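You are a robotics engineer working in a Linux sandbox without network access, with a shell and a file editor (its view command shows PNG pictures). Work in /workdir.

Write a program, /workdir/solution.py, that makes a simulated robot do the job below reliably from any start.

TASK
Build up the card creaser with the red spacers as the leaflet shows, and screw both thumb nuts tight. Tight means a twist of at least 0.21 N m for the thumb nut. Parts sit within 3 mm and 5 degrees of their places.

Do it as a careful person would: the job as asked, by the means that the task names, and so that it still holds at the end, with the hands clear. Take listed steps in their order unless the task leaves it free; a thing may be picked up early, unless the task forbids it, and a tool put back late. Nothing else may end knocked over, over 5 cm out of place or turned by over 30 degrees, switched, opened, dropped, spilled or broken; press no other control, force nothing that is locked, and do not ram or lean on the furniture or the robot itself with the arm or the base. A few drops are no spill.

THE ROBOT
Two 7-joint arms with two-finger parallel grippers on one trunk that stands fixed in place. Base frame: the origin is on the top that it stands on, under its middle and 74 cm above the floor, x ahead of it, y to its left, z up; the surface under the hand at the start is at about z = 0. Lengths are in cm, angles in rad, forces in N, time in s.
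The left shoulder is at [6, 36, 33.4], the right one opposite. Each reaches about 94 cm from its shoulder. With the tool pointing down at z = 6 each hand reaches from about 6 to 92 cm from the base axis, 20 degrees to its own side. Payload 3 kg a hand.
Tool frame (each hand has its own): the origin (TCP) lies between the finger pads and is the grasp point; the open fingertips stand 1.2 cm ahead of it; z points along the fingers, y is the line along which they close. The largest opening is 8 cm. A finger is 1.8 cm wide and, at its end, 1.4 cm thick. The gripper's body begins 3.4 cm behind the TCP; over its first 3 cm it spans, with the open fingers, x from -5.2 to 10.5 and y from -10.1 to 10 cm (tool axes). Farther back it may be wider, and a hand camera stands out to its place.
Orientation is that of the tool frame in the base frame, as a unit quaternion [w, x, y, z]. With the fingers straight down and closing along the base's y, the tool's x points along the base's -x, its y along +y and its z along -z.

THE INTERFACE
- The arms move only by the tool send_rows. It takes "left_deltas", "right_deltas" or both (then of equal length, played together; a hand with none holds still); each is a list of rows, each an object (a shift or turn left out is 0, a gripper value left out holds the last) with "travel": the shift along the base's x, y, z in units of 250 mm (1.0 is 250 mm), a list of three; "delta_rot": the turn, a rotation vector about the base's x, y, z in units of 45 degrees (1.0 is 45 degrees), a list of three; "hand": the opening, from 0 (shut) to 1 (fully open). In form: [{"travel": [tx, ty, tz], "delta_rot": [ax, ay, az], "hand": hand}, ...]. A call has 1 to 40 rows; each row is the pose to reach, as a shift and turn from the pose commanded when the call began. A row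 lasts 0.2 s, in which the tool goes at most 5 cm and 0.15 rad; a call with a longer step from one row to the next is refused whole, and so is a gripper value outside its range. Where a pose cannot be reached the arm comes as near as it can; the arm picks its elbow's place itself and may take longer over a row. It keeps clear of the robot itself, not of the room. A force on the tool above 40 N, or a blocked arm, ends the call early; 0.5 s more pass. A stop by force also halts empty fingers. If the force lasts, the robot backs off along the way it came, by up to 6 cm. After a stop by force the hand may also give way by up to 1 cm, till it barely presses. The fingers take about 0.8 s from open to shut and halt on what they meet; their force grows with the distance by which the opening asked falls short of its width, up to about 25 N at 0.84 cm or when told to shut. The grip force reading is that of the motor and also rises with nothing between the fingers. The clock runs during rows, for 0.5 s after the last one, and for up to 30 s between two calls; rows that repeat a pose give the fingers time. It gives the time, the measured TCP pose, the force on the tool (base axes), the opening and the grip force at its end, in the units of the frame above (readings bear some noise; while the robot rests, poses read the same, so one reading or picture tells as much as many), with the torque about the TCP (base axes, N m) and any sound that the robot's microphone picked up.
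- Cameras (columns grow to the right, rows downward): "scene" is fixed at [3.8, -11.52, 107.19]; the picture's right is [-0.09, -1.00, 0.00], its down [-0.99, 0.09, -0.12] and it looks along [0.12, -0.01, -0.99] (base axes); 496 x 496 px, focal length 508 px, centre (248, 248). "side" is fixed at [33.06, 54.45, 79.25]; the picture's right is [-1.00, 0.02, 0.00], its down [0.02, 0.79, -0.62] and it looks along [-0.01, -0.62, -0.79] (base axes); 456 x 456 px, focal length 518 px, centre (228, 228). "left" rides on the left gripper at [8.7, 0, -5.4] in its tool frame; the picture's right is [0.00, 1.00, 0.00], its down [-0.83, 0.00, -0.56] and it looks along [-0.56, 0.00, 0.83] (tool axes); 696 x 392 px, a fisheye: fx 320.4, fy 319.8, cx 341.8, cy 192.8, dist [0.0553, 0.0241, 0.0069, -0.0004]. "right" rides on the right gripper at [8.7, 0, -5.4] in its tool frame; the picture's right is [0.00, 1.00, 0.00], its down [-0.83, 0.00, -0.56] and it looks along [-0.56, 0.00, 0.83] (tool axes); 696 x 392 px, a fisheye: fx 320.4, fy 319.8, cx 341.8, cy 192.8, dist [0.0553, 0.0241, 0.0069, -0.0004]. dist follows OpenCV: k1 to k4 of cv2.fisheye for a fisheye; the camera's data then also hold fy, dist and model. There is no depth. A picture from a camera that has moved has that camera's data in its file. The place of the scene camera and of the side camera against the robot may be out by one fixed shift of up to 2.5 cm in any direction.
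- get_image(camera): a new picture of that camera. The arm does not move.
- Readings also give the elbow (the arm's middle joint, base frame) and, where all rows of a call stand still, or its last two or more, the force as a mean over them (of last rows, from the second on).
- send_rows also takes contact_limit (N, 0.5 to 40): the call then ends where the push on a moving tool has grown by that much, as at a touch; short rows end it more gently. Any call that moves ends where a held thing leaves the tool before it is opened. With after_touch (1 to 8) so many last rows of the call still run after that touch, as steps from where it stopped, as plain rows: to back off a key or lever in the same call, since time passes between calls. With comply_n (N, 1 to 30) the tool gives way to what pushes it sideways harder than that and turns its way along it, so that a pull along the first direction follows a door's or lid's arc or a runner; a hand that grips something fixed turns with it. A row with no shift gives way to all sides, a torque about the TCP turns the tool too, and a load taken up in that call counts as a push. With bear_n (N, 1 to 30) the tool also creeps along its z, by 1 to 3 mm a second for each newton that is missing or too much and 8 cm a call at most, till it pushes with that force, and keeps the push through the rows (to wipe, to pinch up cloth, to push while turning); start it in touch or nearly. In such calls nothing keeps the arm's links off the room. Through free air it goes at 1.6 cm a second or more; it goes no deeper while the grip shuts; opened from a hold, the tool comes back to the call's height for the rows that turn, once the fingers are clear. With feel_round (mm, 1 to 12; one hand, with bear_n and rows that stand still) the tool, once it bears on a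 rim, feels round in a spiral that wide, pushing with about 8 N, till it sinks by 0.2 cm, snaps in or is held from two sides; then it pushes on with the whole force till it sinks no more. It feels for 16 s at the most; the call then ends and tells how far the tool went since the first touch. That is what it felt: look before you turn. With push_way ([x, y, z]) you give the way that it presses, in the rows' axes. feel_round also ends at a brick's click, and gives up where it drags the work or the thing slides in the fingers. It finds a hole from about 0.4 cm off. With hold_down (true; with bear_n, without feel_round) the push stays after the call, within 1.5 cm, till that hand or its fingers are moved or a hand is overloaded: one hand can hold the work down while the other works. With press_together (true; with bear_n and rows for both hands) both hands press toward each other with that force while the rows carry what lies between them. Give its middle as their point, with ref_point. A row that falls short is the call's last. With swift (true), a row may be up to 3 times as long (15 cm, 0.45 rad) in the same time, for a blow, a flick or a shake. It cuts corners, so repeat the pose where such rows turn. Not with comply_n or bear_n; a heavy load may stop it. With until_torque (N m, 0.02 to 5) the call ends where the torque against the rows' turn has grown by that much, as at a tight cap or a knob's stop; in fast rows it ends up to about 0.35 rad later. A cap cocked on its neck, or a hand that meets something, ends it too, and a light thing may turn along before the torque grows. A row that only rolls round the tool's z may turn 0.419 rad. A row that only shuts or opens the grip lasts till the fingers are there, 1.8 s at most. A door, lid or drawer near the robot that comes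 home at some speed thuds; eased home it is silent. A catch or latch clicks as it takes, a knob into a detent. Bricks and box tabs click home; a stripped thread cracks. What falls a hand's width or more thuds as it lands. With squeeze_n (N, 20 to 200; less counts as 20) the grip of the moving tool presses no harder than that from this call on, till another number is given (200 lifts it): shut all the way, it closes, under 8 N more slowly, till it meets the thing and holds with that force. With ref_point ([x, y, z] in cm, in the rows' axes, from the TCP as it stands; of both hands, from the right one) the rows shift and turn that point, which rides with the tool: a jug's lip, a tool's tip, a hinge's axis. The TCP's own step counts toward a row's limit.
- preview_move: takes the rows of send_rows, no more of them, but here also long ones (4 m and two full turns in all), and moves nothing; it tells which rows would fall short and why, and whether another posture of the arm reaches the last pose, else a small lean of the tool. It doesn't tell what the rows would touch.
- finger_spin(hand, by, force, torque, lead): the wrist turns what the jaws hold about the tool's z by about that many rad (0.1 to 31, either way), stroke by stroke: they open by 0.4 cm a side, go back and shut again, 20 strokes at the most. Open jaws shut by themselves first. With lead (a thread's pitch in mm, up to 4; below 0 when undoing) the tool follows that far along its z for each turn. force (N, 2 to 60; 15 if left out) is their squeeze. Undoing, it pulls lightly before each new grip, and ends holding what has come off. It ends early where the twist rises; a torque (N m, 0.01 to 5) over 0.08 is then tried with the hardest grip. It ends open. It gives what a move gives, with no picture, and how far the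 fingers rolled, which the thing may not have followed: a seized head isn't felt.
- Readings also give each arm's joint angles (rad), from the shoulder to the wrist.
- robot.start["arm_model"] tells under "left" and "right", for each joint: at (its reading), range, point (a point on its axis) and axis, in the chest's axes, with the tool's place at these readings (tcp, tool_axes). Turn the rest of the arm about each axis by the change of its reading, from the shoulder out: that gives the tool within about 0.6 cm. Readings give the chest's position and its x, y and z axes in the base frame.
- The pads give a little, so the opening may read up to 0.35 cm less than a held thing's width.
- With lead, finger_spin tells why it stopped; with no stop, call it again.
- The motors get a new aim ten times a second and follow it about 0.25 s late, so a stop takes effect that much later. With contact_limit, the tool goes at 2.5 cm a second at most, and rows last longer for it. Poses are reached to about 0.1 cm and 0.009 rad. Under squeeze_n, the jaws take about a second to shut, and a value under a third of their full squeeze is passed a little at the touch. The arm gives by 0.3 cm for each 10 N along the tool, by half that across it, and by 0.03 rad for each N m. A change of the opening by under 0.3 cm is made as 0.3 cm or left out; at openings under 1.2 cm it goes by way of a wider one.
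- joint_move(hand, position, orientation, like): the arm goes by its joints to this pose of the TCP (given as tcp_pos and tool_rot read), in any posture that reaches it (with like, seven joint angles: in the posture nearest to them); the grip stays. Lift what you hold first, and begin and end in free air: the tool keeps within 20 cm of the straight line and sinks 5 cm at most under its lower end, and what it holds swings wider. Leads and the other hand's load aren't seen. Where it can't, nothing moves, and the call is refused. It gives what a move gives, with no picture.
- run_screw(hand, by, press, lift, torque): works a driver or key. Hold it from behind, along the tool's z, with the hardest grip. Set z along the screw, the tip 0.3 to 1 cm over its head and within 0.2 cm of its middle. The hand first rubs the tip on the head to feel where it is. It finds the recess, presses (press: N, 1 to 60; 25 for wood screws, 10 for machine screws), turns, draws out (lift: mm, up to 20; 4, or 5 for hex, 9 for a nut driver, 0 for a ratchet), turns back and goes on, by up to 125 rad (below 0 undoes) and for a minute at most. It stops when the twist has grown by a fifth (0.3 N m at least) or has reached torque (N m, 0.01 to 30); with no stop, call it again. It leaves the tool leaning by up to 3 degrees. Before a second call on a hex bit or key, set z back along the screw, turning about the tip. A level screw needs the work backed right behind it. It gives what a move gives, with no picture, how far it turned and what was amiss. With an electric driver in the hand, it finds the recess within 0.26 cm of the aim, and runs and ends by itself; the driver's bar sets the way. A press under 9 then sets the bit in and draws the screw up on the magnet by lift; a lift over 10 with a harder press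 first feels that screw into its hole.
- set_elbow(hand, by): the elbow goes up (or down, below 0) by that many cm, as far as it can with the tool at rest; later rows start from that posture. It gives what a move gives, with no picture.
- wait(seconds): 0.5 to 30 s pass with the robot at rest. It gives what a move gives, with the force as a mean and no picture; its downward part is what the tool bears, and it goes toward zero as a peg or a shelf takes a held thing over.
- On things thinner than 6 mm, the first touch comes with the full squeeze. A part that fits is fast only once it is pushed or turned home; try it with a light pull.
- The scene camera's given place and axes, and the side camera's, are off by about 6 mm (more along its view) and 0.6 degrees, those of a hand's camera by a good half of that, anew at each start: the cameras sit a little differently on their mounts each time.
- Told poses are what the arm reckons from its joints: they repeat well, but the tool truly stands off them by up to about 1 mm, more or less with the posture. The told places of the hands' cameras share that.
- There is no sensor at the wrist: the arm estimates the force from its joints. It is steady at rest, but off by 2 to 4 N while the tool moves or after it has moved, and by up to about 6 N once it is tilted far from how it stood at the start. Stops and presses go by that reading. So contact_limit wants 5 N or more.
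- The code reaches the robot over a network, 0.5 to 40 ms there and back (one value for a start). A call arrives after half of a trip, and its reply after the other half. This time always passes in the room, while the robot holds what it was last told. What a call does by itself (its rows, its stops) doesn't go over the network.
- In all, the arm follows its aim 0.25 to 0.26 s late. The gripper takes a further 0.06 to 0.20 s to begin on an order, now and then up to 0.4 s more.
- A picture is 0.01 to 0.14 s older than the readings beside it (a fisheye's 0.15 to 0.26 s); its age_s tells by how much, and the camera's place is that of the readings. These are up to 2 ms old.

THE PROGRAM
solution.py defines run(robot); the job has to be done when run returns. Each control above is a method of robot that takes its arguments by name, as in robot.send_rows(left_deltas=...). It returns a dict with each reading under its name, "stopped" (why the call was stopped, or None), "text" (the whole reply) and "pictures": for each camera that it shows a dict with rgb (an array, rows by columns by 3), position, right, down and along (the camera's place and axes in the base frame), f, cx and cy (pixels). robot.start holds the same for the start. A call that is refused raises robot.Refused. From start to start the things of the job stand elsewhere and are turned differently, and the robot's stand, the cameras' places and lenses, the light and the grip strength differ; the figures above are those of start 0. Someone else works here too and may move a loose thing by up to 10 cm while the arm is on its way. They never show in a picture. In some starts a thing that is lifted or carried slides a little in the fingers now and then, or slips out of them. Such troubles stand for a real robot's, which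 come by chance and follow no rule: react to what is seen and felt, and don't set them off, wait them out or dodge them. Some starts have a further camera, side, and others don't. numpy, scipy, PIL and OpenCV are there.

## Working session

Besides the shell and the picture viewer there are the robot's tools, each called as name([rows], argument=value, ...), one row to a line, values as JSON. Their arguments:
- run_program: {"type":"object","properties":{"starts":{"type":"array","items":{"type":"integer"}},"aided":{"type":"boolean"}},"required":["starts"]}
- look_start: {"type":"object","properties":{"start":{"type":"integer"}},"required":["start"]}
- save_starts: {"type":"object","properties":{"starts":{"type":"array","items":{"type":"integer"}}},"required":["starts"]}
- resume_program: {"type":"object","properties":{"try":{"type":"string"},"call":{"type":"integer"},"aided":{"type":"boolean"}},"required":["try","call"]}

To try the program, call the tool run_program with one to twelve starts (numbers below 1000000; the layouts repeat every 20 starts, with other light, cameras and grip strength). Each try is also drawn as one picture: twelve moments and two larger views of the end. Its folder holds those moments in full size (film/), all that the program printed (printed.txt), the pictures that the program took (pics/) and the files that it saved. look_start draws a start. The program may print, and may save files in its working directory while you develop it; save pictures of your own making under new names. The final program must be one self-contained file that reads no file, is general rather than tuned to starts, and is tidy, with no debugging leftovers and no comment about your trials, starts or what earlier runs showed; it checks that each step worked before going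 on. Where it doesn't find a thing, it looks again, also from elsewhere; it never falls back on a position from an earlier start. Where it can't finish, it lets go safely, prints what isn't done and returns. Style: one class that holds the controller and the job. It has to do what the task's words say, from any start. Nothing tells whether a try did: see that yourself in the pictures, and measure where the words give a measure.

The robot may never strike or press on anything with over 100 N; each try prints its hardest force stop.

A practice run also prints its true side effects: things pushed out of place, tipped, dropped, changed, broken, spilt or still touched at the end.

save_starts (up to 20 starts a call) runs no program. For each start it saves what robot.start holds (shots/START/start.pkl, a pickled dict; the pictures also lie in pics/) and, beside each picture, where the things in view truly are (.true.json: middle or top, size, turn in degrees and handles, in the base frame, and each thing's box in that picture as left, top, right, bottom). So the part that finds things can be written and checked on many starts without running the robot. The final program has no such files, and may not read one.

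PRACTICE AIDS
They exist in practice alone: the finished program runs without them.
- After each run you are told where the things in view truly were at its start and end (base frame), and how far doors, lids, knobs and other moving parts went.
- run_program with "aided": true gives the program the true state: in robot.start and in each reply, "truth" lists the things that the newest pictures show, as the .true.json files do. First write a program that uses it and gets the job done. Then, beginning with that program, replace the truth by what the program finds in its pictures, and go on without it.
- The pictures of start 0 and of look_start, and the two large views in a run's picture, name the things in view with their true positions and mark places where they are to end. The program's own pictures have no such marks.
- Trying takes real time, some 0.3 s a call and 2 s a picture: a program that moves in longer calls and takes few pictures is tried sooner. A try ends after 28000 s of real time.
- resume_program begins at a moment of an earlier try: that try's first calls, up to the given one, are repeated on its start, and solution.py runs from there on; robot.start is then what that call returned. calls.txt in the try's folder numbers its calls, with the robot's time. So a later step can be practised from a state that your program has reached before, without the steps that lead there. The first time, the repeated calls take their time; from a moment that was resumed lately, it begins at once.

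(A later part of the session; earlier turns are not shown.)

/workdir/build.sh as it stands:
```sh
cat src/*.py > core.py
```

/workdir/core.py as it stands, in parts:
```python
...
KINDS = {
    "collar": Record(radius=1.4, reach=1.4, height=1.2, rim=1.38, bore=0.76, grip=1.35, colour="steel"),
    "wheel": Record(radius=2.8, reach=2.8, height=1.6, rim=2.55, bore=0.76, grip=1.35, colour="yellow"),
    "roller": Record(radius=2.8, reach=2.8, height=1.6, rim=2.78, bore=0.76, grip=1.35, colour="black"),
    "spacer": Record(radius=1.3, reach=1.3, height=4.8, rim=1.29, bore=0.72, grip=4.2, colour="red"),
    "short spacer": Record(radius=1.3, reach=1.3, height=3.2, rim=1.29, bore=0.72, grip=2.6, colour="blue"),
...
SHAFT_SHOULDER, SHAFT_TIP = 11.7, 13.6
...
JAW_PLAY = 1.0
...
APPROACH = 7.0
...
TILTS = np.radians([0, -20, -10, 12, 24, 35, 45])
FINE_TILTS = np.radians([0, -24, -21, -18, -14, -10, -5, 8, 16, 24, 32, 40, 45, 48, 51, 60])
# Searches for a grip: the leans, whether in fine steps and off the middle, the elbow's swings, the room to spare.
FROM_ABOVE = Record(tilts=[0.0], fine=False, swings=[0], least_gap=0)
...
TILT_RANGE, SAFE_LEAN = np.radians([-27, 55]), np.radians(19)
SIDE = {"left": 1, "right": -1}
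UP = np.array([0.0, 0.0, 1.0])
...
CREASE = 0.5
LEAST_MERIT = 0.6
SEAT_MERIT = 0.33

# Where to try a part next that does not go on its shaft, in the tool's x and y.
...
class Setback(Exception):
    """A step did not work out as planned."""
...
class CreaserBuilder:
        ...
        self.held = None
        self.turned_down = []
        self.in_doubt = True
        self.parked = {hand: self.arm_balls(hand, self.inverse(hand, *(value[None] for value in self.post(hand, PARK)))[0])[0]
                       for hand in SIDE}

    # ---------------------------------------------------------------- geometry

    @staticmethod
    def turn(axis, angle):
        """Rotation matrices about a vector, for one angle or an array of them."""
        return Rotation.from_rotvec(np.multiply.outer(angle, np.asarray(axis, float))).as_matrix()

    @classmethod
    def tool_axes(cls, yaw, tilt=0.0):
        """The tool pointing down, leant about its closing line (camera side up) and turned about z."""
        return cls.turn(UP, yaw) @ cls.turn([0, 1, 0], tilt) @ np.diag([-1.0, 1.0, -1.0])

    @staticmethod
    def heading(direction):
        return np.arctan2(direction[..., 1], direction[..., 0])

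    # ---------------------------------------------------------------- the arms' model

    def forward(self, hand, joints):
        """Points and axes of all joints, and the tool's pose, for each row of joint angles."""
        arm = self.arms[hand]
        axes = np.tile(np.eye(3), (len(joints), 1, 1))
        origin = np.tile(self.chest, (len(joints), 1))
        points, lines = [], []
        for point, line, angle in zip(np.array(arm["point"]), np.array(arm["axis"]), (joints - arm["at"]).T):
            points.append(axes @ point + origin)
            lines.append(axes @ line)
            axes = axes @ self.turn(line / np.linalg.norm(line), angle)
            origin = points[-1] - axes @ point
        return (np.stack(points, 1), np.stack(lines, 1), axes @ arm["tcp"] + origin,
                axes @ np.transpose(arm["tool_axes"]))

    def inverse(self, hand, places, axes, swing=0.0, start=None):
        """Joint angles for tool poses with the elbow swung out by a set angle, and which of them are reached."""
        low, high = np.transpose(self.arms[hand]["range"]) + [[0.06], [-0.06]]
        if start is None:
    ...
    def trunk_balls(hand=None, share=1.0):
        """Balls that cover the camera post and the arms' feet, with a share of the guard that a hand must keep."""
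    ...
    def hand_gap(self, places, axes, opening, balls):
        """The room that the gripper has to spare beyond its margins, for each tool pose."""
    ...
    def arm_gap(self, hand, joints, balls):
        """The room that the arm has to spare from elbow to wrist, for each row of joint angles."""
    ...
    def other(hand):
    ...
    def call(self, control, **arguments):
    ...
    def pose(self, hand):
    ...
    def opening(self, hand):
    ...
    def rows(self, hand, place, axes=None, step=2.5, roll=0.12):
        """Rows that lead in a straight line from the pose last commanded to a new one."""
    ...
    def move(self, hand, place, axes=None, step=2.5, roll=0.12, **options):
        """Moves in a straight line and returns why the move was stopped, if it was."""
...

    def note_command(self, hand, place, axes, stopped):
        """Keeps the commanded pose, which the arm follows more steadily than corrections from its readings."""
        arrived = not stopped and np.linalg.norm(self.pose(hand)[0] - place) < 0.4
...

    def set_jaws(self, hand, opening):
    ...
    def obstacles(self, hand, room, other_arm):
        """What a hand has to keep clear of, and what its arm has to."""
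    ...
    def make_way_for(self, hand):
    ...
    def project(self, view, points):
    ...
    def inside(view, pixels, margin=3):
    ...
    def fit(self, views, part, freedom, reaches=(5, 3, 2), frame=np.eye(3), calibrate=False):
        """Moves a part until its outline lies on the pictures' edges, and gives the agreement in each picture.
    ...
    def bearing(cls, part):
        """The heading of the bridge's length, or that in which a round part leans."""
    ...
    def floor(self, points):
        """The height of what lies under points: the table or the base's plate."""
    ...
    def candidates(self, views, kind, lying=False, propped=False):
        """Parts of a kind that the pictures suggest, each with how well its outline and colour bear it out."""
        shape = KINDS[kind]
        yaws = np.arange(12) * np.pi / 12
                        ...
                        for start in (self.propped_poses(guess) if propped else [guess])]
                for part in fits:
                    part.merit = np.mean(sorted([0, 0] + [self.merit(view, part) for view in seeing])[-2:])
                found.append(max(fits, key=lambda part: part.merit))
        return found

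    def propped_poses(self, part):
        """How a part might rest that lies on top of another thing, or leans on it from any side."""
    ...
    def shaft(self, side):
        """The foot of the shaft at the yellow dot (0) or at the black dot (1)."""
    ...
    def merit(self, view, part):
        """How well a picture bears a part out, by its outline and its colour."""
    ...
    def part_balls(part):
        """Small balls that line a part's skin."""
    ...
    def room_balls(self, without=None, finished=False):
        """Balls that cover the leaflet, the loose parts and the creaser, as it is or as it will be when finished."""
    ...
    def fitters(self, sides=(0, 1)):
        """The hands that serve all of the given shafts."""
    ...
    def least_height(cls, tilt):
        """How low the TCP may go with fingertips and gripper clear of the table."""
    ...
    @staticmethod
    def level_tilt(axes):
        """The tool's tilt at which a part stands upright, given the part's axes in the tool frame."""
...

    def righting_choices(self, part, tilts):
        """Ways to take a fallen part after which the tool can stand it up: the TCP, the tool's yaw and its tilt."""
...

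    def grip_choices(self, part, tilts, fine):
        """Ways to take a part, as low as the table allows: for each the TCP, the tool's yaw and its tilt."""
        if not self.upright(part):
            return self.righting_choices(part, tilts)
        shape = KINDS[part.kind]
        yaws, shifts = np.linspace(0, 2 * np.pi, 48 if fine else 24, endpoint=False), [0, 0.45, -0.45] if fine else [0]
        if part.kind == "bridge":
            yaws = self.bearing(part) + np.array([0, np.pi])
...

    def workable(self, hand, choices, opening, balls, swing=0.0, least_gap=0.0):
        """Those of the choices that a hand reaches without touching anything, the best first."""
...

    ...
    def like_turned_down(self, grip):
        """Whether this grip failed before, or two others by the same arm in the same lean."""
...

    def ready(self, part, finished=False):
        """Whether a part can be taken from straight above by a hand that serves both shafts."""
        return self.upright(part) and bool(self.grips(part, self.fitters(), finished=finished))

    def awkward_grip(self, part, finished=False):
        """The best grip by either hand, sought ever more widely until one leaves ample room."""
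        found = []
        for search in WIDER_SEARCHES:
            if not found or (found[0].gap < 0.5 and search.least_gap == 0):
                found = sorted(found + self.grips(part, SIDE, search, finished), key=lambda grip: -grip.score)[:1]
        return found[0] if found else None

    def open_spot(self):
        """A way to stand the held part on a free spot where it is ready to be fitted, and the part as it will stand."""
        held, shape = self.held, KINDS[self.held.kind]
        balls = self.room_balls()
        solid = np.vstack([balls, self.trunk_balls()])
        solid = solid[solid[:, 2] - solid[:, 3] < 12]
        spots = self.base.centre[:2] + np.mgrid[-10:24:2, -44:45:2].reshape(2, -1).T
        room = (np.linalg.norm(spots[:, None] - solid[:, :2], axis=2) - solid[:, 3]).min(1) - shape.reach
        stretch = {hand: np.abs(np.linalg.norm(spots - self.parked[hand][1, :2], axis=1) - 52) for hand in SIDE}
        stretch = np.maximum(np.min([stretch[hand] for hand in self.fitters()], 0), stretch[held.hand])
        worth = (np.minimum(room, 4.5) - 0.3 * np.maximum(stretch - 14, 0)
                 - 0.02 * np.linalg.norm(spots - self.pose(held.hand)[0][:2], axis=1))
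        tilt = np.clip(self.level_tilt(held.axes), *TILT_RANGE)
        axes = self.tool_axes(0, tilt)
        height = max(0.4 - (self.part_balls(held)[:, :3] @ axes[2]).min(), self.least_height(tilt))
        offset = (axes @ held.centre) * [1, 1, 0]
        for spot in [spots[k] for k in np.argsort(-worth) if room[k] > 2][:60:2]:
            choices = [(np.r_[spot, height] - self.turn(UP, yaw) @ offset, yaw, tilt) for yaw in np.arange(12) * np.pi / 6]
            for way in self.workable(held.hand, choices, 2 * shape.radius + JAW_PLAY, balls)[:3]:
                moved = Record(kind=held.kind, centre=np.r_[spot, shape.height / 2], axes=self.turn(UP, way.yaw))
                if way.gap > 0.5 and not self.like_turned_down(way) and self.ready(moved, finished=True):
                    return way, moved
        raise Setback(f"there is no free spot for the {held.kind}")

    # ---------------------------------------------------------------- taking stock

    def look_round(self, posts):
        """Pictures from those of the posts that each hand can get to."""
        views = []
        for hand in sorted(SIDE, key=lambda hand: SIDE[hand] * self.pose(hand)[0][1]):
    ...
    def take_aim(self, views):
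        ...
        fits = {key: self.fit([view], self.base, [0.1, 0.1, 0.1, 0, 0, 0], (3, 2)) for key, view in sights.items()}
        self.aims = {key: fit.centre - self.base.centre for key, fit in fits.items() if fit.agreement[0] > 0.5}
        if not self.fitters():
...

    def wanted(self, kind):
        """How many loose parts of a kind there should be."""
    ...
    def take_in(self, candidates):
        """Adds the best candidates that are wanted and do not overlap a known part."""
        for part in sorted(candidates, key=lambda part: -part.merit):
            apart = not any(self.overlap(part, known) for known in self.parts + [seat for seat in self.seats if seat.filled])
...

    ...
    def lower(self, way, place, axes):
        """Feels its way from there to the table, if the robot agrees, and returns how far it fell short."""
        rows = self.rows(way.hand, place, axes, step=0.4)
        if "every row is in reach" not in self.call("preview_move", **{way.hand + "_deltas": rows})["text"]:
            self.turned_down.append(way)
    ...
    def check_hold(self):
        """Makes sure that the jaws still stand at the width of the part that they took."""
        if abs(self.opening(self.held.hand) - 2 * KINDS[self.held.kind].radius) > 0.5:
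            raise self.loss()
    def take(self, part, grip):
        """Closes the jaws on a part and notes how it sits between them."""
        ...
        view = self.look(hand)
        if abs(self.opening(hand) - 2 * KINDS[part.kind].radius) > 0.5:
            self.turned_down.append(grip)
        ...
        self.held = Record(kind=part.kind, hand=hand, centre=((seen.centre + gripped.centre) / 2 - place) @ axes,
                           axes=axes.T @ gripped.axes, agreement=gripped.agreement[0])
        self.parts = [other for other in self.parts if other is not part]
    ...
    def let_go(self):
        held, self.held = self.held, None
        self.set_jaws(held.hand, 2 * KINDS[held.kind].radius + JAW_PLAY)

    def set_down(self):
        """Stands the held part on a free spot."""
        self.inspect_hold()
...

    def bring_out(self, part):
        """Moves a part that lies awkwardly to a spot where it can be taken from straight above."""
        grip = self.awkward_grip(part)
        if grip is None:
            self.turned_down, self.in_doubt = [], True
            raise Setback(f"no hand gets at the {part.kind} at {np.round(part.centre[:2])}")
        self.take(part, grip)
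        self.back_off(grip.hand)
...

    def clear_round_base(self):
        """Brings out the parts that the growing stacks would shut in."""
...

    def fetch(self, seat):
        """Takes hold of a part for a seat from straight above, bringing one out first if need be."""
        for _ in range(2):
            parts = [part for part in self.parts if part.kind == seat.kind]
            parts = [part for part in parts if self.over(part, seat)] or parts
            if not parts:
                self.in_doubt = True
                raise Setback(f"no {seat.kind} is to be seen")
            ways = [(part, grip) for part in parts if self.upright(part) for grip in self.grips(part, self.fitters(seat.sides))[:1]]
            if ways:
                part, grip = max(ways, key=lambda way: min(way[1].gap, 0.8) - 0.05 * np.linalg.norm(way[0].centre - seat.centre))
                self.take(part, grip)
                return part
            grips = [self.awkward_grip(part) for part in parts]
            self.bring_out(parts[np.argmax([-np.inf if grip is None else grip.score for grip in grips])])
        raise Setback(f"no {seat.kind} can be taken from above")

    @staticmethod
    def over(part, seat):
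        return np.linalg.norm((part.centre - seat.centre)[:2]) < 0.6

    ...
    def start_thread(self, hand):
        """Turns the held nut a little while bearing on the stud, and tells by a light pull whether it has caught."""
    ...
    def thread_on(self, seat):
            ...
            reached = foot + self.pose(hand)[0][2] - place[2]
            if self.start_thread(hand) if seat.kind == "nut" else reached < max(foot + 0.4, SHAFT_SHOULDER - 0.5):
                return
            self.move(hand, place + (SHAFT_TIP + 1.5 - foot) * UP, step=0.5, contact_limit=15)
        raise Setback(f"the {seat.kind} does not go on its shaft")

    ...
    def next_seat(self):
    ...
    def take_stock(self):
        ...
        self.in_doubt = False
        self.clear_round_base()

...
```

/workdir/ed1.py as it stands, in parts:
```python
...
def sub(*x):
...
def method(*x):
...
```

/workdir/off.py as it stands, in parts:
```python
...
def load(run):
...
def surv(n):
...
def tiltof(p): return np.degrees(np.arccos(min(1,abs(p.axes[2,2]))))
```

```bash
cd /workdir; cat >> t28.py <<'E'
print()
for i,kind in [(0,'collar'),(13,'collar'),(7,'wheel'),(13,'spacer')]:
    S=sorted([g for g in G if g.i==i and g.kind==kind],key=lambda g:-min(g.hg,g.ag))
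    for n,g in enumerate(S):
        ok='no clear posture' not in g.text
        if (ok and n<60) or n<7: print(i,kind,g.hand[0],'yaw %.0f t %.0f'%(np.degrees(g.yaw),np.degrees(g.tilt)),((g.place-g.c)@b_turn(g.yaw)).round(2) if 0 else (g.place-g.c).round(2),'hg %.2f ag %.2f gap %.2f'%(g.hg,g.ag,g.gap),'OK' if ok else re.findall(r'short by [\d.]+',g.text),'other' if 'another' in g.text else '')
E
python t28.py | sed -n '/^$/,$p'
```

```text
0 collar r yaw 75 t 51 [0.12 0.43 1.36] hg 0.64 ag 2.83 gap 0.13 OK other
0 collar r yaw 68 t 51 [0.17 0.42 1.36] hg 0.57 ag 2.83 gap 0.19 OK other
0 collar r yaw 60 t 51 [0.22 0.39 1.36] hg 0.36 ag 2.83 gap 0.16 OK other
0 collar r yaw 75 t 48 [0.12 0.43 1.02] hg 0.24 ag 3.14 gap 0.22 ['short by 25.9'] 
0 collar r yaw 45 t 51 [0.32 0.32 1.36] hg 0.19 ag 2.83 gap 0.32 ['short by 8.6'] 
0 collar r yaw 75 t 48 [0.12 0.43 1.27] hg 0.18 ag 3.39 gap 0.41 ['short by 25.7'] 
0 collar r yaw 68 t 48 [0.17 0.42 1.02] hg 0.18 ag 3.14 gap 0.29 ['short by 23.7'] 
13 collar r yaw 22 t 48 [0.42 0.17 1.02] hg 0.53 ag 3.14 gap 0.02 OK 
13 collar r yaw 22 t 48 [0.42 0.17 1.27] hg 0.50 ag 3.39 gap 0.20 OK 
13 collar r yaw 22 t 45 [0.42 0.17 1.28] hg 0.06 ag 4.04 gap 0.58 ['short by 3.9'] 
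13 collar r yaw 82 t 51 [0.06 0.45 1.36] hg -0.04 ag 2.83 gap 0.65 ['short by 9.8'] 
13 collar r yaw 22 t 45 [0.42 0.17 1.03] hg -0.04 ag 3.79 gap 0.42 ['short by 4.2'] 
13 collar r yaw 82 t 48 [0.06 0.45 1.02] hg -0.15 ag 3.14 gap 0.65 ['short by 22.3'] 
13 collar r yaw 82 t 48 [0.06 0.45 1.27] hg -0.19 ag 3.39 gap 0.65 ['short by 22.0'] 
7 wheel l yaw 292 t 48 [ 0.17 -0.42  0.82] hg 0.55 ag 2.93 gap 1.75 OK other
7 wheel l yaw 307 t 48 [ 0.27 -0.36  0.82] hg 0.53 ag 3.14 gap 1.73 OK other
7 wheel l yaw 300 t 48 [ 0.22 -0.39  0.82] hg 0.49 ag 3.14 gap 1.69 OK other
7 wheel l yaw 315 t 48 [ 0.32 -0.32  0.82] hg 0.42 ag 3.14 gap 1.88 OK other
7 wheel l yaw 285 t 48 [0.   0.   0.82] hg 0.33 ag 2.91 gap 1.12 ['short by 28.5'] 
7 wheel l yaw 278 t 45 [ 0.06 -0.45  0.83] hg 0.26 ag 3.17 gap 0.63 ['short by 30.2'] 
7 wheel l yaw 315 t 45 [ 0.32 -0.32  0.83] hg 0.25 ag 3.79 gap 1.45 ['short by 27.3'] 
7 wheel l yaw 322 t 45 [ 0.36 -0.27  0.83] hg -0.56 ag 3.79 gap 1.77 OK other
7 wheel l yaw 322 t 48 [ 0.36 -0.27  0.82] hg -0.57 ag 3.14 gap 1.83 OK other
13 spacer l yaw 307 t 60 [0.   0.   2.05] hg 0.70 ag 3.30 gap 0.50 ['short by 7.4'] 
13 spacer l yaw 322 t 60 [-0.36  0.27  2.3 ] hg 0.70 ag 3.55 gap 1.30 ['short by 3.5'] 
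13 spacer l yaw 330 t 60 [-0.39  0.23  2.05] hg 0.69 ag 3.30 gap 1.24 OK 
13 spacer l yaw 307 t 60 [0.  0.  1.8] hg 0.66 ag 3.05 gap 0.44 ['short by 7.4'] 
13 spacer l yaw 322 t 60 [-0.36  0.27  2.05] hg 0.65 ag 3.30 gap 1.29 ['short by 3.6'] 
13 spacer l yaw 330 t 60 [-0.39  0.23  1.8 ] hg 0.65 ag 3.05 gap 1.08 OK 
13 spacer l yaw 352 t 60 [0.  0.  2.3] hg 0.65 ag 3.55 gap 1.85 ['short by 3.1'] 
13 spacer l yaw 330 t 51 [ 0.39 -0.23  2.3 ] hg -0.12 ag 5.57 gap 1.08 OK 
13 spacer l yaw 322 t 51 [ 0.36 -0.27  2.3 ] hg -0.16 ag 5.57 gap 1.04 OK 
13 spacer l yaw 315 t 51 [ 0.32 -0.32  2.3 ] hg -0.36 ag 5.57 gap 0.84 OK 
```

```bash
cd /workdir; cat > ed8.py <<'E'
from ed1 import *
s=open('src/00_head.py').read()
a=s.index('# Searches for a grip'); b=s.index('SIDE = {')
s=s[:a]+'''# Searches for a grip: the leans, whether in fine steps and off the middle, the elbow's swings, and the least room
# to spare toward things and toward the robot's guards.
FROM_ABOVE = Record(tilts=[0.0], fine=False, swings=[0], least=(0, 0.6))
WIDER_SEARCHES = [Record(tilts=TILTS, fine=False, swings=[0], least=(0, 0)),
                  Record(tilts=FINE_TILTS, fine=True, swings=[0], least=(0, -0.6)),
                  Record(tilts=TILTS, fine=False, swings=[0.5, -0.5, 1, -1], least=(0, 0))]
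LAST_SEARCH = Record(tilts=FINE_TILTS, fine=True, swings=[0, 0.5, -0.5], least=(-0.25, -1.2))
AMPLE_GAP = 0.5
# The leans in which the tool sets a part down, and how far a part may lean then and still come to rest as meant.
RELEASE_TILTS, SAFE_LEAN = np.radians(np.arange(-27, 56)), np.radians(19)
# The ways in which a part can rest, the best first. Only a nut has a wrong way up: its thread does not catch then.
STANDING, LYING, UPSIDE_DOWN = range(3)
'''+s[b:]
open('src/00_head.py','w').write(s)

method('level_tilt','''
    @staticmethod
    def level_tilt(axes):
        """The tool's tilt at which a part stands on an end, given the part's axes in the tool frame."""
        return np.arctan(-axes[0, 2] / axes[2, 2])

    @staticmethod
    def width(kind, axes):
        """A part's width between the jaws, given its axes in the tool frame."""
        return KINDS[kind].height if abs(axes[1, 2]) > 0.7 else 2 * KINDS[kind].radius

    @staticmethod
    def stance(kind, up):
        """How a part rests whose axis has this upward share."""
        return LYING if abs(up) < 0.995 else UPSIDE_DOWN if kind == "nut" and up < 0 else STANDING

    @classmethod
    def best_rest(cls, kind, axes):
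        """The best stance that the tool can give a part with these axes in the tool frame, and its tilt for that."""
        if abs(axes[1, 2]) > 0.7:
            return LYING, 0.0
        quarters = np.arange(-4, 5) * np.pi / 2
        tilts = np.arctan2(axes[0, 2], -axes[2, 2]) + quarters
        return min((cls.stance(kind, np.cos(quarter)), tilt) for quarter, tilt in zip(quarters, tilts)
                   if RELEASE_TILTS[0] - SAFE_LEAN < tilt < RELEASE_TILTS[-1] + SAFE_LEAN)
''')
method('righting_choices','''
    def fallen_choices(self, part, tilts):
        """Ways to take a part that lies or leans, across its axis or from end to end."""
        shape = KINDS[part.kind]
        choices = []
        for quarter, tilt in product(range(0, 4, 2 if shape.height < shape.radius else 1), tilts):
            yaw = self.bearing(part) + quarter * np.pi / 2
            axes = self.tool_axes(yaw, tilt).T @ part.axes
            if part.kind == "bridge":
                holds = [part.centre + shift * part.axes[:, 0] for shift in (0, -1.5, 1.5, -3, 3)]
            elif quarter % 2:
                holds = [part.centre] if abs(axes[1, 2]) > 0.95 else []
            else:
                holds = [part.centre - np.sign(axes[2, 2]) * max(0, shape.height / 2 - 1.1) * part.axes[:, 2]]
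            choices += [(hold + lift * UP, yaw, tilt) for hold in holds for lift in (0.1, 0.35, 0.6, 0.85)
                        if hold[2] + lift > self.least_height(tilt)]
        return choices
''')
sub('return self.righting_choices(part, tilts)','return self.fallen_choices(part, tilts)')
sub('''        yaws, shifts = np.linspace(0, 2 * np.pi, 48 if fine else 24, endpoint=False), [0, 0.45, -0.45] if fine else [0]
''','''        yaws = np.linspace(0, 2 * np.pi, 48 if fine else 24, endpoint=False)
        shifts = [0, 0.45, -0.45, 0.7] if fine else [0]
''')
method('workable','''
    def workable(self, hand, choices, opening, balls, swing=0.0, least=(0, 0)):
        """Those of the choices that a hand reaches without touching anything, the best first."""
        places, yaws, tilts = map(np.array, zip(*choices))
        axes = self.tool_axes(yaws, tilts)
        backs = places - APPROACH * axes[:, :, 2]
        guards, for_arm = self.obstacles(hand, balls[:0], self.parked[self.other(hand)])
        things = np.vstack([balls, self.trunk_balls()])
        near = [group[np.linalg.norm(group[:, :3] - places.mean(0), axis=1) - group[:, 3] < 24]
                for group in (things, guards)]
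        keep, gaps = np.arange(len(places)), np.full((len(places), 2), np.inf)
        for share, k in product((0, 0.25, 0.6, 1), (1, 0)):
            stops = places[keep] + share * (backs - places)[keep]
            gaps[keep, k] = np.minimum(gaps[keep, k], self.hand_gap(stops, axes[keep], opening, near[k]))
            keep = np.flatnonzero((gaps > least).all(1))
            if not len(keep):
                return []
        low, reached_low = self.inverse(hand, places[keep], axes[keep], swing)
        high, reached_high = self.inverse(hand, backs[keep], axes[keep], start=low)
        for_arm = np.vstack([for_arm, balls[balls[:, 2] + balls[:, 3] > 3]])
        arm_gaps = np.minimum(self.arm_gap(hand, low, for_arm), self.arm_gap(hand, high, for_arm))
        spare = np.minimum(gaps[keep].min(1), arm_gaps)
        slack = np.abs(np.array([low, high])[..., None] - self.arms[hand]["range"]).min((0, 2, 3))
        off_middle = np.linalg.norm(places[keep, :2] - np.median(places[:, :2], 0), axis=1)
        scores = (np.minimum(spare, 1.5) + 4 * np.minimum(spare, 0) + 3 * np.minimum(slack, 0.3)
                  - 0.8 * np.abs(tilts[keep]) - 0.08 * np.abs(high[:, 6] + 0.6) - 0.1 * off_middle
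                  - 0.5 * (places[keep, 2] - places[:, 2].min()))
        ways = [Record(hand=hand, place=places[k], axes=axes[k], yaw=yaws[k], tilt=tilts[k], opening=opening,
                       joints=high[n], gap=spare[n], guard=gaps[k, 1], score=scores[n])
                for n, k in enumerate(keep) if arm_gaps[n] > least[0] and reached_low[n] and reached_high[n]]
        return sorted(ways, key=lambda way: -way.score)
''')
method('grips','''
    def grips(self, part, hands, search=FROM_ABOVE, finished=False, bettering=True):
        """Workable grips on a part, the best first: those that end in a better stance, or else the others."""
        balls = self.room_balls(without=part, finished=finished)
        stance = self.stance(part.kind, part.axes[2, 2])
        by_width = {}
        for choice in self.grip_choices(part, search.tilts, search.fine):
            axes = self.tool_axes(*choice[1:]).T @ part.axes
            if bettering == (stance == STANDING or self.best_rest(part.kind, axes)[0] < stance):
                by_width.setdefault(self.width(part.kind, axes), []).append(choice)
        grips = [grip for hand, swing, (width, choices) in product(hands, search.swings, by_width.items())
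                 for grip in self.workable(hand, choices, width + JAW_PLAY, balls, swing, search.least)]
        return sorted((grip for grip in grips if not self.like_turned_down(grip)), key=lambda grip: -grip.score)
''')
method('ready','''
    def ready(self, part, finished=False):
        """Whether a part stands where a hand that serves both shafts can take it from straight above."""
        return self.stance(part.kind, part.axes[2, 2]) == STANDING and bool(
            self.grips(part, self.fitters(), finished=finished))

    def granted(self, grip):
        """Whether the robot, which guards its own body, lets a hand get to a grip in some posture."""
        if grip.guard > 1:
            return True
        self.make_way_for(grip.hand)
        text = self.preview(grip.hand, self.rows(grip.hand, grip.place, grip.axes, step=400, roll=4))
        return "every row is in reach" in text or "another posture" in text
''')
method('awkward_grip','''
    def awkward_grip(self, part, finished=False):
        """The best grip by either hand, sought ever more widely until one leaves ample room."""
        best = None
        for search, bettering in [*((search, bettering) for bettering in (True, False) for search in WIDER_SEARCHES),
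                                  (LAST_SEARCH, True), (LAST_SEARCH, False)]:
            if best is None or (best.gap < AMPLE_GAP and search is not LAST_SEARCH):
                grips = self.grips(part, SIDE, search, finished, bettering)[:40]
                better = [grip for grip in grips if best is None or grip.score > best.score]
                best = next(filter(self.granted, better), best)
        return best

    def release(self):
        """How to let go of the held part so that it settles most gently in the best stance that it can be given."""
        held, shape = self.held, KINDS[self.held.kind]
        stance, rest = self.best_rest(held.kind, held.axes)
        balls = self.part_balls(held)[:, :3]
        ways = []
        for tilt in RELEASE_TILTS[np.abs(RELEASE_TILTS - rest) < SAFE_LEAN]:
            axes = self.tool_axes(0, tilt)
            height = max(0.4 - (balls @ axes[2]).min(), self.least_height(tilt))
            ways.append((height + axes[2] @ held.centre + abs(tilt - rest), tilt, height, axes @ held.centre))
        _, tilt, height, offset = min(ways, key=lambda way: way[0])
        axes = self.tool_axes(0, rest) @ held.axes
        if stance != LYING:
            axes = self.turn(np.cross(axes[:, 2], UP * np.sign(axes[2, 2])), 1.0) @ axes
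        return Record(tilt=tilt, height=height, offset=offset * [1, 1, 0], axes=axes,
                      middle=shape.radius if stance == LYING else shape.height / 2)
''')
method('open_spot','''
    def open_spot(self):
        """A way to put the held part on a free spot where it is easy to take, and the part as it will rest there."""
        held, release = self.held, self.release()
        balls = self.room_balls()
        solid = np.vstack([balls, self.trunk_balls()])
        solid = solid[solid[:, 2] - solid[:, 3] < 12]
        spots = self.base.centre[:2] + np.mgrid[-10:24:2, -44:45:2].reshape(2, -1).T
        room = (np.linalg.norm(spots[:, None] - solid[:, :2], axis=2) - solid[:, 3]).min(1) - KINDS[held.kind].reach
        stretch = {hand: np.abs(np.linalg.norm(spots - self.parked[hand][1, :2], axis=1) - 52) for hand in SIDE}
        stretch = np.maximum(np.min([stretch[hand] for hand in self.fitters()], 0), stretch[held.hand])
        worth = (np.minimum(room, 4.5) - 0.3 * np.maximum(stretch - 14, 0)
                 - 0.02 * np.linalg.norm(spots - self.pose(held.hand)[0][:2], axis=1))
        for spot in [spots[k] for k in np.argsort(-worth) if room[k] > 2][:60:2]:
            choices = [(np.r_[spot, release.height] - self.turn(UP, yaw) @ release.offset, yaw, release.tilt)
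                       for yaw in np.arange(12) * np.pi / 6]
            for way in self.workable(held.hand, choices, self.width(held.kind, held.axes) + JAW_PLAY, balls)[:3]:
                moved = Record(kind=held.kind, centre=np.r_[spot, release.middle],
                               axes=self.turn(UP, way.yaw) @ release.axes)
                if way.gap > AMPLE_GAP and not self.like_turned_down(way) and self.handy(moved):
                    return way, moved
        raise Setback(f"there is no free spot for the {held.kind}")

    def handy(self, part):
        """Whether a part is ready to be fitted or, if it does not stand as it should, is easy to turn."""
        if self.stance(part.kind, part.axes[2, 2]) == STANDING:
            return self.ready(part, finished=True)
        return any(grip.gap > 2 * AMPLE_GAP for grip in self.grips(part, SIDE, WIDER_SEARCHES[0]))
''')
sub('''    def note_command(''','''    def preview(self, hand, rows):
        return self.call("preview_move", **{hand + "_deltas": rows})["text"]

    def note_command(''')
sub('''        rows = self.rows(way.hand, place, axes, step=0.4)
        if "every row is in reach" not in self.call("preview_move", **{way.hand + "_deltas": rows})["text"]:''',
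'''        if "every row is in reach" not in self.preview(way.hand, self.rows(way.hand, place, axes, step=0.4)):''')
sub('''abs(self.opening(self.held.hand) - 2 * KINDS[self.held.kind].radius) > 0.5''','''abs(self.opening(self.held.hand) - self.held.width) > 0.5''')
sub('''if abs(self.opening(hand) - 2 * KINDS[part.kind].radius) > 0.5:''','''if abs(self.opening(hand) - (grip.opening - JAW_PLAY)) > 0.5:''')
sub('''axes=axes.T @ gripped.axes, agreement=gripped.agreement[0])''','''axes=axes.T @ gripped.axes, width=grip.opening - JAW_PLAY, agreement=gripped.agreement[0])''')
sub('''self.set_jaws(held.hand, 2 * KINDS[held.kind].radius + JAW_PLAY)''','''self.set_jaws(held.hand, held.width + JAW_PLAY)''')
sub('"""Stands the held part on a free spot."""','"""Puts the held part on a free spot."""')
sub('"""Moves a part that lies awkwardly to a spot where it can be taken from straight above."""','"""Moves a part that lies awkwardly to an open spot, and turns it toward standing as it should."""')
method('clear_round_base','''
    def clear_tight_spots(self):
        """Brings out the parts that the growing stacks would shut in, and those that the robot barely gets at."""
        for part in list(self.parts):
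            if (part.kind == "short spacer" or len(self.turned_down) > 2 or self.over(part, self.next_seat())
                    or self.ready(part, finished=True)):
                continue
            later = self.awkward_grip(part, finished=True)
            if later is None or later.gap < AMPLE_GAP:
                now = self.awkward_grip(part)
                if now is not None and (later is None or later.guard < AMPLE_GAP or now.gap > later.gap + 0.05):
                    self.bring_out(part, now)
''')
sub('self.clear_round_base()','self.clear_tight_spots()')
sub('''    def bring_out(self, part):''','''    def bring_out(self, part, grip):''')
sub('''        grip = self.awkward_grip(part)
        if grip is None:
            self.turned_down, self.in_doubt = [], True
            raise Setback(f"no hand gets at the {part.kind} at {np.round(part.centre[:2])}")
''','')
method('fetch','''
    def fetch(self, seat):
        """Takes hold of a part for a seat from straight above, bringing one out or turning it first if need be."""
        for _ in range(4):
            parts = [part for part in self.parts if part.kind == seat.kind]
            parts = [part for part in parts if self.over(part, seat)] or parts
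            ways = [(part, grip) for part in parts if self.stance(part.kind, part.axes[2, 2]) == STANDING
                    for grip in self.grips(part, self.fitters(seat.sides))[:1]]
            if ways:
                part, grip = max(ways, key=lambda way: min(way[1].gap, 0.8)
                                 - 0.05 * np.linalg.norm(way[0].centre - seat.centre))
                self.take(part, grip)
                return part
            ways = [(part, grip) for part in parts for grip in [self.awkward_grip(part)] if grip is not None]
            if not ways:
                self.turned_down, self.in_doubt = [], True
                raise Setback(f"no hand gets at a {seat.kind}" if parts else f"no {seat.kind} is to be seen")
            self.bring_out(*max(ways, key=lambda way: way[1].score))
        raise Setback(f"no {seat.kind} can be taken from above")
''')
sub('''            if self.start_thread(hand) if seat.kind == "nut" else reached < max(foot + 0.4, SHAFT_SHOULDER - 0.5):
                return
            self.move(hand, place + (SHAFT_TIP + 1.5 - foot) * UP, step=0.5, contact_limit=15)
''','''            slid_on = reached < max(foot + 0.3, SHAFT_SHOULDER - 0.5)
            if slid_on if seat.kind != "nut" else not slid_on and self.start_thread(hand):
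                return
            self.move(hand, place + (SHAFT_TIP + 1.5 - foot) * UP, step=0.5, contact_limit=15)
            if slid_on:
                self.held.axes = self.held.axes * [1, -1, -1]
                raise Setback("the nut slides over the thread, so it is upside down")
''')
sub('''reached < max(foot + 0.3, SHAFT_SHOULDER - 0.5)''','''reached < max(foot + 0.35, SHAFT_SHOULDER - 0.5)''')
sub('''        self.aims = {key: fit.centre - self.base.centre for key, fit in fits.items() if fit.agreement[0] > 0.5}''',
'''        self.aims = {key: fit.centre - self.base.centre for key, fit in fits.items() if fit.agreement[0] > 0.3}''')
E
python ed8.py; sh build.sh; grep -n "TILT_RANGE\|least_gap\|level_tilt" core.py; grep -h "  ON " runs/023_start*/trace.txt | grep -v nut | awk '{print $5,$NF}' | sort | awk '{a[$1]=a[$1]" "$2} END{for(k in a)print k,a[k]}' | cut -c1-400; cat t24.py; cat t25.py
```

```text
777:    def level_tilt(axes):
1237:            if abs(self.level_tilt(self.held.axes)) > (0.04 if seat.kind == "nut" else 0.15):
spacer  21.32] 21.88] 21.96] 22.05] 22.07] 22.59] 22.61] 22.62] 22.74] 22.85] 22.86] 22.95] 23.04] 23.05] 23.19] 23.57]
wheel  2.33] 2.79] 3.34] 3.79] 66.11] 66.63] 67.11] 67.39] 67.44] 67.69] 67.74] 68.01] ] ] ] ]
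roller  2.81] 2.99] 3.07] 3.41] 3.49] 4.01] 4.16] 67.37] 67.45] 67.67] 67.97] 68.37] 68.46] 68.59] ] ]
bridge  0.09] 0.17] 0.39] 0.58] 0.58] 0.61] 0.73] 1.24]
collar  -0.09] -0.27] -0.28] -0.38] 0.03] 0.06] 0.11] 0.16] 0.17] 0.26] 0.41] 0.45] 78.46] 78.56] 78.75] 78.87] 78.92] 79.24] 79.25] 79.34] 79.43] 79.54] 79.75] 79.78] 79.97] 80.07] ] ] ] ] ] ]
import sys,re,pickle,numpy as np
from off import NAME
# after every survey: found parts that do not match the truth, and true loose parts not found
for run in sys.argv[1:]:
    L=pickle.load(open(run+'/log.pkl','rb')); print('==',run); last=None
    for k,(tag,cam,p,st) in enumerate(L):
        if tag=='look_round' and k+1<len(L) and L[k+1][0]!='look_round':
            j=k
            while L[j][0]=='look_round': j-=1
            T={}
            for x in L[j+1:k+1]:
                for t in x[3].get('truth',[]): T[t['name'],tuple(np.round(t['centre'],0))]=t
            snap=pickle.loads(L[k+1][3]['info']['snap']); P=snap['parts']; out=[]
            for t in T.values():
                kind=NAME.get(t['name']); c=np.array(t['centre'])
                if kind is None or snap['base'] is None or (abs(c[0]-23.5)<.4 and abs(abs(c[1]-snap['base'].centre[1])-2.85)<.4): continue
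                m=[q for q in P if q.kind==kind and np.linalg.norm(q.centre-c)<2.5]; q=min(m,key=lambda q:np.linalg.norm(q.centre-c)) if m else None
                tl=min(t['tilt'],180-t['tilt']); ft=q and np.degrees(np.arccos(min(1,abs(q.axes[2,2]))))
                if q is None or np.linalg.norm(q.centre-c)>.3 or abs(ft-tl)>6: out.append(f"BAD {kind}{c.tolist()}t{tl}->"+('none' if q is None else f"{(q.centre-c).round(1).tolist()}t{ft:.0f}m{getattr(q,'merit',0):.2f}"))
                elif tl>3 or (c[2]>1.5 and kind not in('spacer','short spacer')): out.append(f"ok {kind}{c.round().tolist()}t{tl}m{getattr(q,'merit',0):.2f}")
            s=re.sub(r'm\d\.\d+','',' '.join(out))
            if out and s!=last and snap['seats']: print(j+1,k+1-j-1,st['call'],' | '.join(out))
            last=s
from off import *
import sys
out=[]
for n in range(int(sys.argv[1]),len(glob.glob('surv/*')),2):
    b,V,T=surv(n); V=V[:6]
    for k in KINDS:
        for p in b.candidates(V,k):
            if p.merit<.55: continue
            m=sorted([0]*4+[b.merit(v,p) for v in V if b.inside(v,b.project(v,p.centre),8)],reverse=True)
            ns=sum(bool(b.inside(v,b.project(v,p.centre),8)) for v in V)
            t=min((t for t in T if t['kind']==k),key=lambda t:np.linalg.norm(t['c']-p.centre),default=None)
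            good=t is not None and np.linalg.norm(t['c']-p.centre)<.35 and t['tl']<5
            out.append((n,k,good,ns,m[:6],p.centre))
pickle.dump(out,open(f'o{sys.argv[1]}.pkl','wb'))
```

```bash
cd /workdir; export OMP_NUM_THREADS=1; cat > ed9.py <<'E'
from ed1 import *
sub('''        stance = self.stance(part.kind, part.axes[2, 2])
        by_width = {}
''','''        stance, shape = self.stance(part.kind, part.axes[2, 2]), KINDS[part.kind]
        if not bettering and shape.height < shape.radius:
            return []
        by_width = {}
''')
sub('''                for part in fits:
                    part.merit = np.mean(sorted([0, 0] + [self.merit(view, part) for view in seeing])[-2:])
                found.append(max(fits, key=lambda part: part.merit))
''','''                for part in fits:
                    merits = sorted([0] * 4 + [self.merit(view, part) for view in seeing])
                    part.merit = np.mean(merits[-2:])
                    part.rank = np.mean(merits[-4:] + merits[-2:]) - PROPPED_DOUBT * propped
                found.append(max(fits, key=lambda part: part.rank))
''')
sub('''key=lambda part: -part.merit):''','''key=lambda part: -part.rank):''')
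sub('''LEAST_MERIT = 0.6
''','''LEAST_MERIT = 0.6
PROPPED_DOUBT = 0.03
''')
E
python ed9.py; sh build.sh; ls surv | wc -l; cat > t29.py <<'E'
from off import *
import sys
seen=set(); out=[]
for n in range(len(glob.glob('surv/*'))):
    b,V,T=surv(n)
    loose=[t for t in T if min(np.linalg.norm((t['c']-b.shaft(s))[:2]) for s in(0,1))>1]
    for t in loose:
        S=KINDS[t['kind']]; fl=b.floor(t['c'])
        odd=(5<t['tl']<85) or (t['tl']<=5 and t['c'][2]-fl>S.height/2+.3)
        key=(t['kind'],tuple(t['c'].round()),len(V))
        if odd and key not in seen:
            seen.add(key); out.append((n,t['kind']))
out=sorted(set(out)); print(len(out))
res=[]
for n,k in out[int(sys.argv[1])::2]:
    b,V,T=surv(n); t0=time.time()
    pool=[]
    for lying in {False,k!='bridge'}:
        for propped in (False,True):
            for p in b.candidates(V,k,lying,propped): p.how=(lying,propped); p.merits=sorted([b.merit(v,p) for v in V if b.inside(v,b.project(v,p.centre),8)],reverse=True); pool.append(p)
    res.append((n,k,pool,time.time()-t0))
pickle.dump(res,open(f'o{sys.argv[1]}.pkl','wb'))
E
(timeout 570 python t29.py 0 & timeout 570 python t29.py 1; wait)
```

```text
45
23
23
```

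```bash
cd /workdir; export OMP_NUM_THREADS=1; cat > t30.py <<'E'
from off import *
R=sorted(pickle.load(open('o0.pkl','rb'))+pickle.load(open('o1.pkl','rb')),key=lambda r:r[:2])
for n,k,pool,dt in R:
    b,V,T=surv(n); b.parts=[]; b.take_in(pool); s=''
    for t in T:
        if t['kind']!=k or min(np.linalg.norm((t['c']-b.shaft(s))[:2]) for s in(0,1))<1: continue
        q=min(b.parts,key=lambda q:np.linalg.norm(q.centre-t['c']),default=None)
        good=q is not None and np.linalg.norm(q.centre-t['c'])<.35 and abs(tiltof(q)-t['tl'])<7
        if good and t['tl']<5 and t['c'][2]<KINDS[k].height/2+.2: s+=' .'; continue
        s+=f" [{'ok' if good else 'BAD'} z{t['c'][2]} t{t['tl']}"+(f" d{np.linalg.norm(q.centre-t['c']):.1f} t{tiltof(q):.0f} r{q.rank:.2f} {''.join('LP'[i] for i in(0,1) if q.how[i])}" if q else '')
        if not good:
            z=min(pool,key=lambda q:np.linalg.norm(q.centre-t['c'])); s+=f" nearest d{np.linalg.norm(z.centre-t['c']):.1f} t{tiltof(z):.0f} r{z.rank:.2f} m{z.merit:.2f}"
        s+=']'
    print(n,k,len(V),'%.0fs'%dt,b.wanted(k),len(b.parts),s)
E
python t30.py
```

```text
0 collar 12 24s 4 4  . [ok z1.6 t0 d0.1 t5 r0.80 P] . .
3 collar 12 25s 3 3  . [ok z1.6 t0 d0.1 t5 r0.81 P] [BAD z1.2 t35 d13.0 t5 r0.81 P nearest d0.0 t33 r0.69 m0.74]
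5 roller 6 8s 2 2  . . [BAD z7.6 t0 d7.0 t0 r0.87  nearest d4.7 t82 r0.23 m0.27] [BAD z0.8 t0 d20.5 t0 r0.89  nearest d18.3 t90 r0.26 m0.28]
7 wheel 12 19s 2 2  [ok z2.4 t0 d0.1 t1 r0.83 P] .
8 roller 12 24s 2 1  [BAD z0.8 t0 d9.3 t2 r0.90 P nearest d0.1 t0 r0.34 m0.35] [ok z2.6 t0 d0.1 t2 r0.90 P]
9 spacer 12 9s 2 2  . [ok z3.6 t0 d0.1 t1 r0.87 P]
15 wheel 12 23s 2 2  . [ok z1.5 t18 d0.1 t17 r0.86 P]
16 roller 12 24s 2 2  [ok z2.4 t42 d0.1 t42 r0.86 P] .
17 spacer 12 12s 2 2  . [ok z3.4 t0 d0.1 t0 r0.92 P]
19 wheel 12 25s 1 1  [ok z1.5 t17 d0.1 t17 r0.88 P]
20 roller 12 26s 1 1  [ok z1.7 t21 d0.1 t21 r0.87 P]
21 roller 12 24s 1 1  [ok z2.0 t0 d0.1 t0 r0.90 P]
22 collar 12 29s 2 2  . [ok z2.4 t0 d0.2 t7 r0.74 P]
27 collar 6 16s 3 3  . . [ok z2.0 t0 d0.0 t0 r0.83 ] [BAD z9.0 t0 d7.0 t0 r0.83  nearest d6.0 t16 r0.27 m0.36] [BAD z0.6 t0 d8.3 t0 r0.91  nearest d8.3 t0 r0.91 m0.95] [BAD z0.6 t0 d9.2 t0 r0.91  nearest d5.9 t54 r0.56 m0.67]
29 wheel 12 24s 2 2  . [ok z2.0 t0 d0.1 t1 r0.83 P]
30 roller 12 21s 2 2  [ok z2.3 t38 d0.2 t38 r0.84 P] .
31 spacer 12 11s 2 2  [ok z3.4 t0 d0.2 t0 r0.91 P] .
33 collar 6 16s 4 4  . [ok z2.0 t0 d0.0 t0 r0.77 ] . . [BAD z9.0 t0 d7.0 t0 r0.77  nearest d6.1 t10 r0.64 m0.75] [BAD z0.6 t0 d11.9 t0 r0.77  nearest d10.2 t0 r0.31 m0.34]
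34 collar 6 16s 3 3  . [ok z2.0 t0 d0.0 t0 r0.81 ] . [BAD z9.0 t0 d7.0 t0 r0.81  nearest d6.2 t90 r0.42 m0.46] [BAD z0.6 t0 d7.3 t0 r0.81  nearest d7.3 t0 r0.81 m0.82]
36 wheel 6 10s 2 2  [ok z1.5 t18 d0.1 t18 r0.84 P] .
37 roller 6 9s 2 2  . . [BAD z7.7 t0 d6.9 t0 r0.83  nearest d5.7 t79 r0.27 m0.38] [BAD z0.8 t0 d18.3 t0 r0.88  nearest d16.9 t76 r0.31 m0.39]
42 roller 12 21s 2 1  . [BAD z2.3 t38 d14.3 t0 r0.92  nearest d0.5 t83 r0.41 m0.47]
43 spacer 12 10s 2 2  [ok z3.6 t0 d0.0 t2 r0.87 P] .
```

```bash
cd /workdir; export OMP_NUM_THREADS=1; cat > t31.py <<'E'
from off import *
R=sorted(pickle.load(open('o0.pkl','rb'))+pickle.load(open('o1.pkl','rb')),key=lambda r:r[:2])
D=[];F=[]
for n,k,pool,dt in R:
    b,V,T=surv(n)
    for t in T:
        if t['kind']!=k: continue
        N=[q for q in pool if np.linalg.norm(q.centre-t['c'])<1]
        A=[q.rank for q in N if not q.how[1]]; B=[q for q in N if q.how[1]]
        if A and B and t['tl']<3 and abs(t['c'][2]-b.floor(t['c'])-KINDS[k].height/2)<.15: q=max(B,key=lambda q:q.rank); D.append((round(float(q.rank-max(A)),2),round(tiltof(q)),k))
    for q in pool:
        if q.merit>.6 and min(np.linalg.norm(q.centre-t['c']) for t in T if t['kind']==k)>3: F.append((round(float(q.rank),2),n,k,q.how,q.centre.round().tolist()))
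print(sorted(D)[::-1][:14],len(D)); print(*sorted(F)[::-1][:12],sep='\n')
E
python t31.py
```

```text
[(0.06, 35, 'roller'), (0.02, 1, 'roller'), (-0.02, 2, 'wheel'), (-0.02, 1, 'wheel'), (-0.02, 1, 'roller'), (-0.02, 1, 'roller'), (-0.02, 0, 'roller'), (-0.02, 0, 'roller'), (-0.03, 1, 'wheel'), (-0.03, 1, 'roller'), (-0.03, 1, 'roller'), (-0.03, 0, 'wheel'), (-0.03, 0, 'spacer'), (-0.04, 9, 'collar')] 31
(0.73, 3, 'collar', (True, True), [49.0, 4.0, 1.0])
(0.68, 22, 'collar', (False, True), [6.0, 28.0, 1.0])
(0.6, 0, 'collar', (True, True), [49.0, -4.0, 2.0])
(0.58, 3, 'collar', (True, True), [49.0, -4.0, 1.0])
(0.57, 22, 'collar', (False, False), [6.0, 28.0, 1.0])
(0.56, 27, 'collar', (True, True), [47.0, 0.0, 1.0])
(0.56, 0, 'collar', (True, True), [7.0, -26.0, 2.0])
(0.55, 22, 'collar', (False, True), [57.0, 39.0, 1.0])
(0.53, 22, 'collar', (True, True), [7.0, -26.0, 1.0])
(0.51, 27, 'collar', (True, True), [41.0, 29.0, 2.0])
(0.5, 27, 'collar', (True, True), [6.0, 28.0, -0.0])
(0.5, 22, 'collar', (True, True), [-6.0, -3.0, 2.0])
```

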